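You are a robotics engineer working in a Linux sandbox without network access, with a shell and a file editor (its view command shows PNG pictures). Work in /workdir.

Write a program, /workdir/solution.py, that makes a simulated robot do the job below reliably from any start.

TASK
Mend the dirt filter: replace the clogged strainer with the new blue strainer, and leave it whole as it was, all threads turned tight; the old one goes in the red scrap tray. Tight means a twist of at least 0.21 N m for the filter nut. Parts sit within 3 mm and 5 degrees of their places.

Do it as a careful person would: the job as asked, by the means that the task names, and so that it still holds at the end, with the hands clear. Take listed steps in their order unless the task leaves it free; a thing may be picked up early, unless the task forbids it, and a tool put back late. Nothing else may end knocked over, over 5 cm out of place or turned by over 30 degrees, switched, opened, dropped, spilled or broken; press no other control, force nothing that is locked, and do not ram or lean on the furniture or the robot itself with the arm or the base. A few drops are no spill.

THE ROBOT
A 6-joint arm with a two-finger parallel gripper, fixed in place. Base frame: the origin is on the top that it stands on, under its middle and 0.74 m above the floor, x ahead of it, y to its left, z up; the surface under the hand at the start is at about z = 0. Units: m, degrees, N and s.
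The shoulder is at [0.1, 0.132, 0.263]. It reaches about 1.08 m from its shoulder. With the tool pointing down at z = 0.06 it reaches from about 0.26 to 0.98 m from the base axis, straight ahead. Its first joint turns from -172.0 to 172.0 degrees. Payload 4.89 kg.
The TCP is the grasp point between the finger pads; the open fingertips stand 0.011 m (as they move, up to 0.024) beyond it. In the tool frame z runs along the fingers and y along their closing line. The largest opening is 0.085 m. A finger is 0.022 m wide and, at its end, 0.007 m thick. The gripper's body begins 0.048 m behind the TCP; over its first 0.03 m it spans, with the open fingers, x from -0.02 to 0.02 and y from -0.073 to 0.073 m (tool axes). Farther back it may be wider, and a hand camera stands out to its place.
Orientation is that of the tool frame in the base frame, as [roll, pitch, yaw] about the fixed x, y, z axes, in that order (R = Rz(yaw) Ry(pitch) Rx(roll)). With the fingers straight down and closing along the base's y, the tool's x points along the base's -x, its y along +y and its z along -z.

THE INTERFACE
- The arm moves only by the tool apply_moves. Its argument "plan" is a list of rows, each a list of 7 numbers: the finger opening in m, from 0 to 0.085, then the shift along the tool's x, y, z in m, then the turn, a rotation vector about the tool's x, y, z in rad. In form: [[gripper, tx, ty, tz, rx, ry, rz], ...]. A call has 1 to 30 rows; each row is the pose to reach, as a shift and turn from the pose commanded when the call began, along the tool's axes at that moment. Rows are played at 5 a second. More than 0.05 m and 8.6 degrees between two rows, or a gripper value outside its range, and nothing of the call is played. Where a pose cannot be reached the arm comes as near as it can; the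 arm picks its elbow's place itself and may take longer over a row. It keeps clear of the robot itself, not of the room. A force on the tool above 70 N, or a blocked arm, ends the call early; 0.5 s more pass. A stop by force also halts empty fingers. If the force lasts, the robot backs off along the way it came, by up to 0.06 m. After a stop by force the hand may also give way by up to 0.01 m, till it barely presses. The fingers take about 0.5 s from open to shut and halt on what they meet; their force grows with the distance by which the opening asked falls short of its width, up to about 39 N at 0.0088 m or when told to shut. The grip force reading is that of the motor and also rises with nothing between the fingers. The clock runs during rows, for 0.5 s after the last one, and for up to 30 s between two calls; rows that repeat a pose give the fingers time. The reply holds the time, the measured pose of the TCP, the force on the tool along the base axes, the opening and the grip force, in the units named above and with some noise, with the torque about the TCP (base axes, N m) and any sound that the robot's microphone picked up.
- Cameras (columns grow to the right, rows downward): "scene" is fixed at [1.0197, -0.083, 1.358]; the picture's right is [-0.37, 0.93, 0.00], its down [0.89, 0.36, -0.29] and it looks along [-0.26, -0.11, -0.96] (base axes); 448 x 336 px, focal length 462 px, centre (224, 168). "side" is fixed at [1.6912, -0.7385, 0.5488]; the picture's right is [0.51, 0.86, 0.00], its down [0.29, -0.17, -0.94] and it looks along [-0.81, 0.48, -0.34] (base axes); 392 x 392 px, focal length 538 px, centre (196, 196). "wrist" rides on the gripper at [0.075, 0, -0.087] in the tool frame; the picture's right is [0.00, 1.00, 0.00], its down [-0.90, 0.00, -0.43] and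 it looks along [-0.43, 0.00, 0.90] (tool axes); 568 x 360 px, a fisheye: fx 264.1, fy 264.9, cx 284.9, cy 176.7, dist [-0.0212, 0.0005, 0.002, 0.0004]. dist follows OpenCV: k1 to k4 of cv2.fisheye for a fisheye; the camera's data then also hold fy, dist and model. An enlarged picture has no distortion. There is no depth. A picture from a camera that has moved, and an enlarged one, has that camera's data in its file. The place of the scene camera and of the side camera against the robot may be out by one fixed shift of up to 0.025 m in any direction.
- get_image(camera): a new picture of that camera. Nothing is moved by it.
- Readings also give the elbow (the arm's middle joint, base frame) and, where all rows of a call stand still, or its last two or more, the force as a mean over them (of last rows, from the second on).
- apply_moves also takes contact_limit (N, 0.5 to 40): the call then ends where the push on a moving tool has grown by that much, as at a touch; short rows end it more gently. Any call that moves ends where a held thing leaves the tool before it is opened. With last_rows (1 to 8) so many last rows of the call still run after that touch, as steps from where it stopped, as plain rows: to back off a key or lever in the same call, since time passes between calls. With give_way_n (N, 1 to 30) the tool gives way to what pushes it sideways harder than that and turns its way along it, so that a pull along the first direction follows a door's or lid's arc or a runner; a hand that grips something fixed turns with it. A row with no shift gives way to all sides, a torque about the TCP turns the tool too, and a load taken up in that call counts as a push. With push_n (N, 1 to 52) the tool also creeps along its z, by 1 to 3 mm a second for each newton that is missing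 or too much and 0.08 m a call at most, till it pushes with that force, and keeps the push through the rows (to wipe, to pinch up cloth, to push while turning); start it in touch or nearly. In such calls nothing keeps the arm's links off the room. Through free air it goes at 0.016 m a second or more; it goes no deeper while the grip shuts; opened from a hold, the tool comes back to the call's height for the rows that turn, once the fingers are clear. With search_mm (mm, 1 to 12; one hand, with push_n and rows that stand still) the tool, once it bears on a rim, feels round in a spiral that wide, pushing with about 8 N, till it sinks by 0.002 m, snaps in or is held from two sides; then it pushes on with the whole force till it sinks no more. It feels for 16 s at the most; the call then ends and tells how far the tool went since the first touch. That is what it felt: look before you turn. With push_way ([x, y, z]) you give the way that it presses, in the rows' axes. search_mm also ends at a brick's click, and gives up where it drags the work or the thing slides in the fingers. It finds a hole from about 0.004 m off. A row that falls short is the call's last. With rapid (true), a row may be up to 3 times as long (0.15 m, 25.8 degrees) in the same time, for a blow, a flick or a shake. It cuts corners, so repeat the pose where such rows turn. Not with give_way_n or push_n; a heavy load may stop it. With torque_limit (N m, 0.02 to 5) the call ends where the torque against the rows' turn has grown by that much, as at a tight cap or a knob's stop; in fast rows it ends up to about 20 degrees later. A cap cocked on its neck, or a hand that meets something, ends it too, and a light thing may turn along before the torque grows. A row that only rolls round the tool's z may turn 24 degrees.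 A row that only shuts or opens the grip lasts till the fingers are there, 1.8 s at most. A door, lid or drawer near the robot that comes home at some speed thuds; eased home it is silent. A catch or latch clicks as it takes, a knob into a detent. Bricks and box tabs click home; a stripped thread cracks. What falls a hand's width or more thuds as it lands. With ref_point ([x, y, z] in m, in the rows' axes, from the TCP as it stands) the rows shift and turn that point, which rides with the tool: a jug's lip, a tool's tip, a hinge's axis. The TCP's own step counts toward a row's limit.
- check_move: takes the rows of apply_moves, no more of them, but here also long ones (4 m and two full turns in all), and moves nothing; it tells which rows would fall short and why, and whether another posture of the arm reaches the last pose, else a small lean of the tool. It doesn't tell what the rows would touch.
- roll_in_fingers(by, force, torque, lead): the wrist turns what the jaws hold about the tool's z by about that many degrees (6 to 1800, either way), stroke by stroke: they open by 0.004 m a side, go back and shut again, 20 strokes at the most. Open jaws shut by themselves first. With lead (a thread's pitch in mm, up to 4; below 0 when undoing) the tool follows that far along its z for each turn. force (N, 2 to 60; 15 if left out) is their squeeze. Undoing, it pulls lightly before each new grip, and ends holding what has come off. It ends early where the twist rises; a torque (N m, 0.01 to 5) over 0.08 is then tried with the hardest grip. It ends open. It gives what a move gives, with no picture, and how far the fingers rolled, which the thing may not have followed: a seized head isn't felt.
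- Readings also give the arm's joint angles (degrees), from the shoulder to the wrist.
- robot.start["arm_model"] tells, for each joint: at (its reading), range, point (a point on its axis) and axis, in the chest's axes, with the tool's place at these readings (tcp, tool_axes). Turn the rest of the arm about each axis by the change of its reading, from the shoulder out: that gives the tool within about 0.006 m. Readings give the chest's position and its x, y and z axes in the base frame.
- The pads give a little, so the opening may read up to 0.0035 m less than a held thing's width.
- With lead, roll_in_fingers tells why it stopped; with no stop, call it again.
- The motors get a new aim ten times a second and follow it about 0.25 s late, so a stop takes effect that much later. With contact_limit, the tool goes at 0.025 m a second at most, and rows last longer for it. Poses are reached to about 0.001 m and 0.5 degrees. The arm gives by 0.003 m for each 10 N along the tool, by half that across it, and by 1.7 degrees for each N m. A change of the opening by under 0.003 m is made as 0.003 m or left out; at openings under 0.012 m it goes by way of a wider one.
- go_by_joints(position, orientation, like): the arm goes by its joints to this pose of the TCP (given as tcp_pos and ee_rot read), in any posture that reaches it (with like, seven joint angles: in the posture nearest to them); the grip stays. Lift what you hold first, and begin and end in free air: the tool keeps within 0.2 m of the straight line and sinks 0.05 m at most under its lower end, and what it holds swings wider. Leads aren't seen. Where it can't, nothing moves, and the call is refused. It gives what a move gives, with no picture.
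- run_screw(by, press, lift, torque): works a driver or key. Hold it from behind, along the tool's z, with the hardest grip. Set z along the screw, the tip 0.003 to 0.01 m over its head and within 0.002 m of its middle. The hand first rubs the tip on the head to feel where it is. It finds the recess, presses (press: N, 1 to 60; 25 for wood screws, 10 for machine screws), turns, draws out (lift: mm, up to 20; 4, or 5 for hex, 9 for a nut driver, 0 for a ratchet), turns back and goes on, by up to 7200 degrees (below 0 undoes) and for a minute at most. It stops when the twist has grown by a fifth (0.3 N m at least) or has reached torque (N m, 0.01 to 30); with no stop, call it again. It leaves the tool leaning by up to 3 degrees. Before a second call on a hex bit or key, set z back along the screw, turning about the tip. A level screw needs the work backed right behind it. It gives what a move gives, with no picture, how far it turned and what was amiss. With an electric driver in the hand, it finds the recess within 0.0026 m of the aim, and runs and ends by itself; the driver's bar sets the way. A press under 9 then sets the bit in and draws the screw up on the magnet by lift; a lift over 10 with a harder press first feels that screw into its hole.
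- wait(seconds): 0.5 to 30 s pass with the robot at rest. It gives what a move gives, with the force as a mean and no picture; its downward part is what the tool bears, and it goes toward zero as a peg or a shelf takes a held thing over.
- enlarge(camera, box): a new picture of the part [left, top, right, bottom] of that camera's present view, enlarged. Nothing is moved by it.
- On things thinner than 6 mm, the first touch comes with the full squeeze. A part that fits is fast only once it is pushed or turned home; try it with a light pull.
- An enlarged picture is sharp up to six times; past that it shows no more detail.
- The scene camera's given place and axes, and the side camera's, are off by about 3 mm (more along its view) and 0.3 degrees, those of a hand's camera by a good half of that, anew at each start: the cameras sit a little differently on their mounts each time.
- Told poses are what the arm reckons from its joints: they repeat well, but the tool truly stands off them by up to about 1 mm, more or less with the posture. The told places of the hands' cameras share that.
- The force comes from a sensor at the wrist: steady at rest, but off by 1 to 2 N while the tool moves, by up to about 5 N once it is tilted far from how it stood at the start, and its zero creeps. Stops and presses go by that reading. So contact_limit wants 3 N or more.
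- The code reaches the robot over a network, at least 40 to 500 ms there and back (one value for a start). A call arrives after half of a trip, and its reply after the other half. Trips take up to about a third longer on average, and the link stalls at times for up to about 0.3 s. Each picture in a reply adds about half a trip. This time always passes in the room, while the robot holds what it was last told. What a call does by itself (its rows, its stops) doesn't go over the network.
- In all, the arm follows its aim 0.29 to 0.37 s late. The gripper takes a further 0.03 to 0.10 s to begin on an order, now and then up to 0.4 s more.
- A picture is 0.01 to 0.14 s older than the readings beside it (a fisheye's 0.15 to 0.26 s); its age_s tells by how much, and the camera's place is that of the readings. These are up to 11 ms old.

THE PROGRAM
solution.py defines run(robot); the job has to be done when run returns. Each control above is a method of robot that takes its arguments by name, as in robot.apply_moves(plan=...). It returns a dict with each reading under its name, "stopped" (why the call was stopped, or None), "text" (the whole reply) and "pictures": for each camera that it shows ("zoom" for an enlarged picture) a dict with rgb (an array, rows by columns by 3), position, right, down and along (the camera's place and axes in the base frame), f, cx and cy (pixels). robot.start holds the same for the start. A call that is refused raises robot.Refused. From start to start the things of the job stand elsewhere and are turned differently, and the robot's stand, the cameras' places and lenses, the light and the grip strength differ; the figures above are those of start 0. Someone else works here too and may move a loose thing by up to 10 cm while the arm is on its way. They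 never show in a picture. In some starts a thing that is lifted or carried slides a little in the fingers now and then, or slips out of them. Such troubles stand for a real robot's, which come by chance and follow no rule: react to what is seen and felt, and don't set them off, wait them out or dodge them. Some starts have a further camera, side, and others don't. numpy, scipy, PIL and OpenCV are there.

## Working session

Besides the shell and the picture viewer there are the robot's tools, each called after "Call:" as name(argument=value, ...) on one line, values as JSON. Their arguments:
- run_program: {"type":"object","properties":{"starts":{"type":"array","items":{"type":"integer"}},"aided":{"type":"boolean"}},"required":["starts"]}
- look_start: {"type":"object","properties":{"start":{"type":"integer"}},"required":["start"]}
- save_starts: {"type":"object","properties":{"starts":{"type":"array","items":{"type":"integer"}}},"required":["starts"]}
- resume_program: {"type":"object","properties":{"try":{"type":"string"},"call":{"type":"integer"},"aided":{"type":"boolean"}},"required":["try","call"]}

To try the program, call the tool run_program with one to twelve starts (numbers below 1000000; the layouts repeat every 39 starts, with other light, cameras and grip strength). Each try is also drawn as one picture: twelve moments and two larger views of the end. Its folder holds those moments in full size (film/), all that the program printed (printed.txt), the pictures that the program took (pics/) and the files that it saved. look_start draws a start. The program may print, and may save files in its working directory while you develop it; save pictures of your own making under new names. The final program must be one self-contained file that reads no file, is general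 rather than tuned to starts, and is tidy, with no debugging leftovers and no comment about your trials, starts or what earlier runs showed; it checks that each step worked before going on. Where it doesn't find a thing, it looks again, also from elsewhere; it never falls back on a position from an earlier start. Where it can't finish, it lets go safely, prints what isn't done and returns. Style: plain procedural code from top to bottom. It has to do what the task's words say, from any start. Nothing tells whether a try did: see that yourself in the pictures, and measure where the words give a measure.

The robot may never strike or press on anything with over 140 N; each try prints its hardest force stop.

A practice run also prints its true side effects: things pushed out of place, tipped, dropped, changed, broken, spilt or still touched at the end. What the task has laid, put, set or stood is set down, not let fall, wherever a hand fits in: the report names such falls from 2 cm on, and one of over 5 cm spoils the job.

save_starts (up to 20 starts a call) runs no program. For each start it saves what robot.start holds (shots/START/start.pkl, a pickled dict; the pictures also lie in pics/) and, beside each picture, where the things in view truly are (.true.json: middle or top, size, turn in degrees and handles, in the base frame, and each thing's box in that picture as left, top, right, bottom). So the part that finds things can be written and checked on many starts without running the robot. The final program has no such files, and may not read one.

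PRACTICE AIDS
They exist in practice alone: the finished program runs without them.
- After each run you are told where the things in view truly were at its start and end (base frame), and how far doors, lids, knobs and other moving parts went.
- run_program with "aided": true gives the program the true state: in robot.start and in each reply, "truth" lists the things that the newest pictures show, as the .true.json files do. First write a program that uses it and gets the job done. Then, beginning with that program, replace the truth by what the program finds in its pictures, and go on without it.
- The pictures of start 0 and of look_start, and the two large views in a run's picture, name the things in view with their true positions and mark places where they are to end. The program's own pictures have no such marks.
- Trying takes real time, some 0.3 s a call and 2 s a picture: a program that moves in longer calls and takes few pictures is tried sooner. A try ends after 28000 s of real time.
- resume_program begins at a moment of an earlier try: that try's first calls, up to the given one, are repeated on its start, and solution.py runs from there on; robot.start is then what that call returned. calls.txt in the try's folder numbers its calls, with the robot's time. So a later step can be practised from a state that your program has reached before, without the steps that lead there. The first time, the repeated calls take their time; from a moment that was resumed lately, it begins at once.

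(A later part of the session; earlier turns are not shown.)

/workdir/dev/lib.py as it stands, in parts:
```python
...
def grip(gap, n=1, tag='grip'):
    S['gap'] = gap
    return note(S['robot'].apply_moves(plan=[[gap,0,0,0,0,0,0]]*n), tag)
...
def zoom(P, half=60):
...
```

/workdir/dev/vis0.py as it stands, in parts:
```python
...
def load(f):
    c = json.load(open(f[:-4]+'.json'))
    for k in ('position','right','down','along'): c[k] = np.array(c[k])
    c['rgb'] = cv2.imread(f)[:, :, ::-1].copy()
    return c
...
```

```bash
cd /workdir; cat > dev/p1_model.py <<'EOF'
"""Replace the clogged strainer of the dirt filter and put the filter together again.

From the bottom up, the stud of the filter head carries the strainer, the ring magnet, the
bowl, the seal collar and the nut. The parts come off one by one and wait on the mat, the
clogged strainer goes in the scrap tray, and the stack is rebuilt on the blue strainer.
Lengths are in m and heights count from the bench top.
"""
from types import SimpleNamespace

import cv2
import numpy as np
from scipy.ndimage import gaussian_filter1d, map_coordinates
from scipy.optimize import least_squares
from scipy.spatial.transform import Rotation

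UP = np.array([0.0, 0.0, 1.0])
STUD_TOP = 0.132
PITCH = 0.00125
TIGHT = 0.38            # N m, well over the 0.21 asked for
STROKE_END = 160.0      # degrees of the last joint, either way
SEARCH_Z = 0.36         # the hand passes over the leaflet
TRAVEL_Z = 0.19         # the empty hand passes over the filter
REACH = (0.27, 0.93)

# hole, rim: radii of the top face, whose rim is bevelled. skirt: depth of the lower outline.
# seat: height of the foot in the filter. meets: height of the foot where the close fit begins.
# hold: height of the TCP over the foot in a grip. squeeze: how far the jaws aim under the width.
PARTS = {
    "nut": SimpleNamespace(
        hole=0.00425, rim=0.01545, bevel=0.001, skirt=None, height=0.016, width=0.031,
        seat=0.123, meets=STUD_TOP, hold=0.0255, squeeze=0.0065, colour="brass"),
    "seal collar": SimpleNamespace(
        hole=0.00455, rim=0.0125, bevel=0.0006, skirt=0.0084, height=0.009, width=0.025,
        seat=0.114, meets=STUD_TOP, hold=0.0255, squeeze=0.0065, colour="green"),
    "bowl": SimpleNamespace(
        hole=0.00455, rim=0.02635, bevel=0.00257, skirt=None, height=0.068, width=0.0545,
        seat=0.046, meets=0.068, hold=0.062, squeeze=0.0065, colour="black"),
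    "ring magnet": SimpleNamespace(
        hole=0.00455, rim=0.018, bevel=0.0006, skirt=0.0114, height=0.012, width=0.035,
        seat=0.092, meets=STUD_TOP, hold=0.0265, squeeze=0.0065, colour="red"),
    "clogged strainer": SimpleNamespace(
        hole=0.01255, rim=0.018, bevel=0.0006, skirt=None, height=0.046, width=0.035,
        seat=0.046, meets=0.053, hold=0.048, squeeze=0.005, colour="brown"),
    "blue strainer": SimpleNamespace(
        hole=0.01255, rim=0.018, bevel=0.0006, skirt=None, height=0.046, width=0.035,
        seat=0.046, meets=0.053, hold=0.048, squeeze=0.005, colour="blue"),
}

# Hue (degrees), saturation and value, each from .. to.
COLOURS = {
    "mat": ((208, 240), (0.27, 0.66), (0.15, 1.0)),
    "brass": ((30, 80), (0.10, 0.90), (0.36, 1.0)),
    "yellow": ((35, 70), (0.45, 1.0), (0.35, 1.0)),
    "green": ((105, 170), (0.33, 1.0), (0.10, 1.0)),
    "black": ((0, 360), (0.0, 0.42), (0.0, 0.58)),
    "red": ((345, 374), (0.45, 1.0), (0.18, 1.0)),
    "brown": ((12, 50), (0.25, 0.80), (0.12, 0.72)),
    "blue": ((203, 232), (0.55, 1.0), (0.18, 1.0)),
    "copper": ((12, 30), (0.50, 1.0), (0.35, 1.0)),
    "white": ((0, 360), (0.0, 0.20), (0.62, 1.0)),
}


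class Mishap(Exception):
    """A step did not work and may be tried again."""


class Unfinished(Exception):
    """The job cannot be finished."""


EOF
cat > dev/p2_vision.py <<'EOF'
# ---------------------------------------------------------------- pictures

def point(xy, z):
    return np.array([xy[0], xy[1], z], float)


def distance(a, b):
    """Level distance between two places."""
    return float(np.hypot(a[0] - b[0], a[1] - b[1]))


def heading(angle):
    return np.array([np.cos(angle), np.sin(angle)])


def camera_axes(cam):
    return np.column_stack([cam["right"], cam["down"], cam["along"]])


def remounted(cam, mount):
    """The camera, shifted (m) and turned (rad) along its own axes by the six numbers of mount."""
    axes = camera_axes(cam)
    right, down, along = (axes @ Rotation.from_rotvec(mount[3:]).as_matrix()).T
    return dict(cam, position=cam["position"] + axes @ mount[:3], right=right, down=down, along=along)


def project(cam, points):
    """Pixel columns and rows of points of the base frame."""
    x, y, z = np.moveaxis((points - cam["position"]) @ camera_axes(cam), -1, 0)
    if cam.get("model") == "fisheye":
        off_axis = np.maximum(np.hypot(x, y), 1e-9)
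        angle = np.arctan2(off_axis, z)
        scale = angle * np.polyval([*cam["dist"][::-1], 1.0], angle ** 2) / off_axis
    else:
        scale = 1.0 / np.maximum(z, 1e-6)
    return cam["cx"] + cam["f"] * x * scale, cam["cy"] + cam.get("fy", cam["f"]) * y * scale


def top_view(cam, middle, half, cell):
    """The picture laid out on the level plane through middle: colours, and each cell's place."""
    steps = np.arange(-round(half / cell), round(half / cell) + 1) * cell
    x, y = np.meshgrid(middle[0] + steps, middle[1] + steps)
    places = np.dstack([x, y, np.full_like(x, middle[2])])
    u, v = project(cam, places)
    return cv2.remap(cam["rgb"], u.astype(np.float32), v.astype(np.float32), cv2.INTER_LINEAR), places


def coloured(rgb, colour):
    hue, saturation, value = cv2.split(cv2.cvtColor(rgb.astype(np.float32) / 255, cv2.COLOR_RGB2HSV))
    (h0, h1), (s0, s1), (v0, v1) = COLOURS[colour]
    return (((hue - h0) % 360 <= h1 - h0) & (saturation >= s0) & (saturation <= s1)
            & (value > v0) & (value <= v1))


def blobs(mask):
    """The connected patches of a mask, the largest first."""
    _, labels, stats, _ = cv2.connectedComponentsWithStats(mask.astype(np.uint8))
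    return [labels == i + 1 for i in np.argsort(-stats[1:, cv2.CC_STAT_AREA])[:40]]


def hull(mask):
    corners = cv2.convexHull(cv2.findNonZero(mask.astype(np.uint8)))
    return cv2.fillConvexPoly(np.zeros(mask.shape, np.uint8), corners, 1) > 0


def depth_inside(mask, cell):
    """How far each cell lies inside the mask."""
    padded = np.pad(mask, 1).astype(np.uint8)
    return cv2.distanceTransform(padded, cv2.DIST_L2, 5)[1:-1, 1:-1] * cell


def ring_candidates(part, cam, around, spread, count):
    """Likely middles of an upright part's top face, within spread of around and at its height."""
    drop = cam["position"][2] - around[2]
    cell = max(0.0003, 0.7 * drop / cam["f"], spread / 200)
    margin = int((part.rim + 0.003) / cell) + 2
    rgb, places = top_view(cam, around, spread + margin * cell, cell)
    shade = cv2.GaussianBlur(np.log(rgb.astype(np.float32) + 20), (0, 0), 1.0)
    dx, dy = cv2.Sobel(shade, -1, 1, 0) / 8, cv2.Sobel(shade, -1, 0, 1) / 8
    size = len(rgb) - 2 * margin
    inner = np.s_[margin:-margin, margin:-margin]
    shrink = drop / (drop + part.bevel)
    rim_shift = (cam["position"] - around)[:2] * (1 - shrink)
    score = np.zeros((size, size), np.float32)
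    for angle in np.arange(20) * np.pi / 20:
        way = heading(angle)
        edge = np.minimum(np.linalg.norm(dx * way[0] + dy * way[1], axis=2), 0.08)
        for offset in (part.hole * way, -part.hole * way,
                       rim_shift + part.rim * shrink * way, rim_shift - part.rim * shrink * way):
            column, row = margin + np.rint(offset / cell).astype(int)
            score += edge[row:row + size, column:column + size]
    radius = np.hypot(*np.meshgrid(*[np.arange(-margin, margin + 1) * cell] * 2))
    face = ((radius > part.hole + 0.001) & (radius < part.rim - 0.001)).astype(np.float32)
    share = cv2.filter2D(coloured(rgb, part.colour).astype(np.float32), -1, face / face.sum())[inner]
    score *= share * (share > 0.35)
    found = []
    while len(found) < count and score.max() > 0:
        best = places[inner][np.unravel_index(score.argmax(), score.shape)]
        found.append(best)
        score[np.linalg.norm(places[inner] - best, axis=2) < part.rim] = 0
    return found


def ring_outline(part, cam, top, axis, on_stud):
    """Samples of a part's visible circles: radius, depth under the top, outward way and kind."""
    away = top - cam["position"]
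    away -= axis * (away @ axis)
    away /= np.linalg.norm(away)
    angle = np.linspace(-np.pi, np.pi, 72, endpoint=False)
    ways = np.outer(np.cos(angle), away) + np.outer(np.sin(angle), np.cross(axis, away))
    circles = [(part.hole, 0.0, np.abs(angle) <= np.pi, True),
               (part.rim, part.bevel, np.abs(angle) <= (np.pi if part.colour == "black" else 1.5), False)]
    if part.skirt:
        circles.append((part.rim, part.skirt, np.abs(angle) > 2.1, False))
    samples = [(radius, depth, ways[i], is_hole) for radius, depth, seen, is_hole in circles
               for i in np.flatnonzero(seen)
               if not (on_stud and np.cos(angle[i]) > -0.3 and abs(np.sin(angle[i])) * radius < 0.0052)]
    return [np.array(column) for column in zip(*samples)]


def fit_ring(part, cam, top, on_stud=False, may_lean=False):
    """Fit a part's circles to the picture's edges, starting upright with the top face at top.

    Gives the top's middle, the part's axis and the share of the outline that was found.
    """
    shade = np.log(cam["rgb"].astype(np.float32) + 20)
    eye = cam["position"]
    start = np.array([*top * 1000, 0.0, 0.0])
    slack = np.array([50, 50, 8] + [12 if may_lean else 0.05] * 2)
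    rough = 2.5 if part.colour == "brass" else 1.0

    def pose(q):
        return q[:3] / 1000, Rotation.from_rotvec(np.radians([q[3], q[4], 0])).apply(UP)

    q = start
    for window in (0.002, 0.0012, 0.0008, 0.0006):
        top, axis = pose(q)
        radius, depth, ways, is_hole = ring_outline(part, cam, top, axis, on_stud)
        offsets = np.arange(-1, 1.001, 0.00004 / window) * window
        widths = np.where(is_hole, 1.0, min(rough, 0.002 / window))
        spokes = (top - depth[:, None, None] * axis
                  + (radius[:, None] + np.outer(widths, offsets))[..., None] * ways[:, None])
        u, v = project(cam, spokes)
        profile = np.dstack([map_coordinates(shade[..., k], [v, u], order=1, mode="nearest") for k in range(3)])
        slope = gaussian_filter1d(profile, 3, axis=1, order=1, mode="nearest")
        if part.colour != "black":
            slope[~is_hole] -= 0.8 * slope[~is_hole].mean(axis=2, keepdims=True)
        strength = np.linalg.norm(slope, axis=2) * (0.7 + 0.3 * np.cos(offsets / window * np.pi / 2))
        peak = strength.argmax(axis=1)
        rows = np.arange(len(peak))
        clear = (strength[rows, peak] > 0.008) & (peak > 2) & (peak < len(offsets) - 3)
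        rays = spokes[rows, peak] - eye
        tolerance = np.where(is_hole, 0.00012, 0.00012 * rough)

        def misses(q):
            top, axis = pose(q)
            middles = top - depth[:, None] * axis
            hits = eye + rays * (((middles - eye) @ axis) / (rays @ axis))[:, None]
            return (np.linalg.norm(hits - middles, axis=1) - radius) / tolerance

        q = least_squares(lambda q: np.concatenate([misses(q)[clear], (q - start) / slack]), q,
                          loss="cauchy", f_scale=window / 0.0006, max_nfev=20).x
    found = clear & (np.abs(misses(q)) < 2)
    shares = [found[~is_hole].mean()] + ([found[is_hole].mean()] if is_hole.sum() > 30 else [])
    top, axis = pose(q)
    return SimpleNamespace(top=top, axis=axis, quality=float(np.mean(shares)))


def measure_ring(part, cam, around, spread, rises=(0.0,), on_stud=False, may_lean=False):
    """The part's top face near around, tried at several heights along the line of sight; or None."""
    sight = around - cam["position"]
    fits = []
    for rise in rises:
        for top in ring_candidates(part, cam, around + sight * rise / sight[2], spread, 1):
            fits.append(fit_ring(part, cam, top, on_stud, may_lean))
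        if fits and fits[-1].quality > 0.85:
            break
    best = max(fits, key=lambda fit: fit.quality, default=None)
    return best if best and best.quality > 0.6 else None


EOF
cat > dev/t1.py <<'EOF'
import sys, time, glob, json
exec(open('p1_model.py').read()); exec(open('p2_vision.py').read())
from vis0 import load
np.set_printoptions(precision=2, suppress=True, linewidth=200)
M = np.array([0.3424e-3,-0.8488e-3,-2.0297e-3, *np.radians([0.1238,0.1629,0.0752])])
z7 = sorted(glob.glob('../runs/007_start0/pics/*zoom.png')); z8 = sorted(glob.glob('../runs/008_start0/pics/*zoom.png'))
N,C,B,G,O,U = list(PARTS)
A = [0.6393,-0.1053]
items = [(N,z7[0],'h',.0257-.016),(N,z7[1],[.815,-.144,.016],0),(C,z7[2],[*A,.1235],1),(C,z7[3],[*A,.1235],1),(C,z7[4],'h',.0177),(C,z7[5],'h',.0177),(C,z7[6],[.756,-.228,.009],0),
 (B,z7[7],[*A,.114],1),(B,z7[8],[*A,.114],1),(B,z7[9],'h',-.0043),(B,z7[11],[.891,-.195,.068],0),(G,z7[12],[*A,.104],1),
 (G,z8[0],'h',.0141),(G,z8[1],[.826,-.272,.012],0),(O,z8[2],[*A,.092],1),(O,z8[3],'h',.003),(O,z8[4],[.848,-.398,.05],0),(U,z8[7],[.399,.005,.05],0),(U,z8[8],'h',.0026),(U,z8[9],'h',.0026),(U,z8[11],[*A,.092],1),
 (G,z8[13],'h',.0131),(G,z8[14],'h',.0131),(G,z8[16],[*A,.104],1),(B,z8[18],'h',-.0044),(B,z8[19],'h',-.0044),(B,z8[21],[*A,.114],1),(C,z8[23],'h',.0176),(C,z8[24],'h',.0176),(C,z8[26],[*A,.123],1),(N,z8[28],'h',.0086),(N,z8[29],'h',.0086)]
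for name,f,c,x in items:
    raw = load(f); cam = remounted(raw, M); t=time.time()
    if c == 'h':
        ax = camera_axes(raw) @ np.linalg.inv(np.array([[0.0015,1,0.0016],[-0.9026,0.002,-0.4307],[-0.4307,-0.0009,0.9026]]).T)
        tcp = raw['position'] - ax @ [0.0733,0.0004,-0.0868]; c = tcp + ax @ [0,0,x]
        r = measure_ring(PARTS[name], cam, c+[0.002,0.001,0.001], 0.008, (0,-0.004,-0.008), False, True)
    else:
        c = np.array(c); r = measure_ring(PARTS[name], cam, c+[0.002,0.001,0.001], 0.008, (0,), bool(x), False)
    print(name, f[-12:], x, None if r is None else ((r.top-c)*1e3, np.degrees(r.axis[:2]), round(r.quality,2)), round(time.time()-t,2))
for s,c in ((1,[0.607,-0.089]),(7,[0.002,0.544]),(10,[0.617,-0.056]),(16,[0.363,-0.474])):
    c = point(c,.139); w = load(sorted(glob.glob(f'../runs/009_start{s}/pics/*wrist.png'))[-1]); t=time.time()
    print(s, [(p-c)[:2]*1e3 for p in ring_candidates(PARTS[N], w, c+[.03,.02,0], 0.2, 3)], time.time()-t)
    for f in sorted(glob.glob(f'../runs/009_start{s}/pics/*zoom.png'))[:5]:
        r = measure_ring(PARTS[N], load(f), c, 0.008); print('   ', None if r is None else ((r.top-c)*1e3, round(r.quality,2)))
EOF
cd dev; python3 t1.py
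```

```text
nut 056_zoom.png 0.0097 (array([ 0.91, -0.26, -0.4 ]), array([-0.9 , -0.26]), 0.97) 0.04
nut 060_zoom.png 0 (array([ 0.08, -0.49,  0.85]), array([-0., -0.]), 1.0) 0.03
seal collar 063_zoom.png 1 (array([-0.54,  0.06,  0.02]), array([ 0., -0.]), 1.0) 0.03
seal collar 067_zoom.png 1 (array([-0.12,  0.17, -0.05]), array([0.01, 0.  ]), 0.92) 0.03
seal collar 069_zoom.png 0.0177 (array([ 0.37, -0.23, -0.09]), array([-0.12,  0.17]), 0.95) 0.03
seal collar 074_zoom.png 0.0177 (array([ 0.28, -0.26,  0.2 ]), array([ 0.44, -0.06]), 0.97) 0.03
seal collar 077_zoom.png 0 (array([0.19, 0.45, 0.63]), array([ 0.01, -0.  ]), 1.0) 0.03
bowl 081_zoom.png 1 (array([ 0.04,  0.44, -0.75]), array([ 0.02, -0.02]), 0.97) 0.05
bowl 084_zoom.png 1 (array([ 0.31, -0.03, -0.14]), array([ 0.07, -0.12]), 0.96) 0.05
bowl 088_zoom.png -0.0043 (array([ 0.26, -0.26, -0.3 ]), array([0.57, 0.01]), 0.96) 0.05
bowl 097_zoom.png 0 (array([ 0.81, -0.16,  0.04]), array([ 0.03, -0.01]), 1.0) 0.04
ring magnet 101_zoom.png 1 (array([-0.37,  0.19,  0.54]), array([ 0.02, -0.  ]), 1.0) 0.03
ring magnet 107_zoom.png 0.0141 (array([ 0.37, -0.28, -0.19]), array([ 0.37, -0.08]), 0.96) 0.04
ring magnet 114_zoom.png 0 (array([0.37, 0.36, 0.6 ]), array([ 0.01, -0.01]), 1.0) 0.03
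clogged strainer 118_zoom.png 1 (array([ 0.02,  0.22, -0.28]), array([ 0.01, -0.  ]), 0.98) 0.03
clogged strainer 122_zoom.png 0.003 (array([ 0.99, -0.27, -0.08]), array([ 0.72, -0.14]), 0.94) 0.03
clogged strainer 129_zoom.png 0 (array([ 0.49, -0.44,  0.22]), array([ 0.01, -0.  ]), 0.99) 0.03
blue strainer 140_zoom.png 0 (array([-0.42, -0.42, -0.48]), array([ 0.01, -0.  ]), 1.0) 0.03
blue strainer 145_zoom.png 0.0026 (array([-0.25, -0.32,  0.12]), array([-0.13, -0.75]), 0.86) 0.03
blue strainer 149_zoom.png 0.0026 (array([-0.17, -0.35,  0.01]), array([-0.29, -0.34]), 0.89) 0.03
blue strainer 155_zoom.png 1 (array([-0.44,  0.73,  0.2 ]), array([ 0., -0.]), 1.0) 0.03
ring magnet 163_zoom.png 0.0131 (array([ 0.98, -0.29, -0.21]), array([ 0.52, -0.17]), 0.97) 0.04
ring magnet 167_zoom.png 0.0131 (array([ 0.87, -0.29, -0.04]), array([ 0.39, -0.22]), 0.97) 0.04
ring magnet 173_zoom.png 1 (array([ 0.22, -0.01,  0.53]), array([ 0., -0.]), 1.0) 0.03
bowl 180_zoom.png -0.0044 (array([ 0.98, -0.32, -0.3 ]), array([ 0.3 , -0.21]), 0.95) 0.05
bowl 185_zoom.png -0.0044 (array([ 0.97, -0.3 , -0.28]), array([ 0.16, -0.27]), 0.92) 0.05
bowl 190_zoom.png 1 (array([ 0.14, -0.16, -0.29]), array([ 0.02, -0.01]), 0.96) 0.05
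seal collar 198_zoom.png 0.0176 (array([ 0.86, -0.26, -0.21]), array([0.27, 0.05]), 0.97) 0.03
seal collar 202_zoom.png 0.0176 (array([ 0.7 , -0.28,  0.03]), array([ 0.42, -0.03]), 0.97) 0.03
seal collar 208_zoom.png 1 (array([ 0.1 , -0.97,  0.96]), array([ 0.01, -0.01]), 1.0) 0.03
nut 215_zoom.png 0.0086 (array([ 0.14, -0.28, -0.19]), array([-0.22, -0.04]), 0.97) 0.03
nut 221_zoom.png 0.0086 (array([-0.1 ,  0.49, -0.54]), array([ 0.84, -0.03]), 0.97) 0.03
1 [array([ 4., -3.]), array([-38.,  20.]), array([  2., -19.])] 0.16687583923339844
    (array([ 1.88, -1.05,  2.41]), 0.87)
    (array([ 1.37, -0.95,  4.09]), 0.99)
    (array([1.52, 0.83, 3.58]), 0.97)
    (array([-0.18, -0.51,  3.96]), 1.0)
    (array([0.18, 0.91, 4.26]), 0.97)
7 [array([-1., -1.]), array([ 111., -148.]), array([-17., -43.])] 0.1515216827392578
    (array([-1.81, -1.34, -2.34]), 0.96)
    (array([-1.76, -1.34, -2.53]), 0.99)
    (array([ 1.33, -1.38, -2.48]), 0.97)
    (array([-1.95,  0.34, -2.53]), 1.0)
    (array([ 0.59,  1.17, -1.91]), 0.97)
10 [array([ 2., -2.]), array([-43.,   7.]), array([17., -6.])] 0.13859987258911133
    (array([ 2.34, -2.73, -2.59]), 0.93)
    (array([ 1.41, -2.59, -1.67]), 1.0)
    (array([ 0.62,  1.78, -1.  ]), 0.97)
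    (array([-1.95, -2.86, -0.63]), 1.0)
    (array([-3.07,  0.89, -0.63]), 0.97)
16 [array([ 1., -2.]), array([-12.,  40.]), array([ -4., -18.])] 0.14168214797973633
    (array([ 1.22, -1.83,  3.66]), 0.98)
    (array([ 0.91, -1.99,  3.35]), 1.0)
    (array([2.06, 0.77, 3.33]), 0.97)
    (array([-1.29, -1.34,  3.42]), 1.0)
    (array([-0.53,  1.44,  3.3 ]), 0.97)
```

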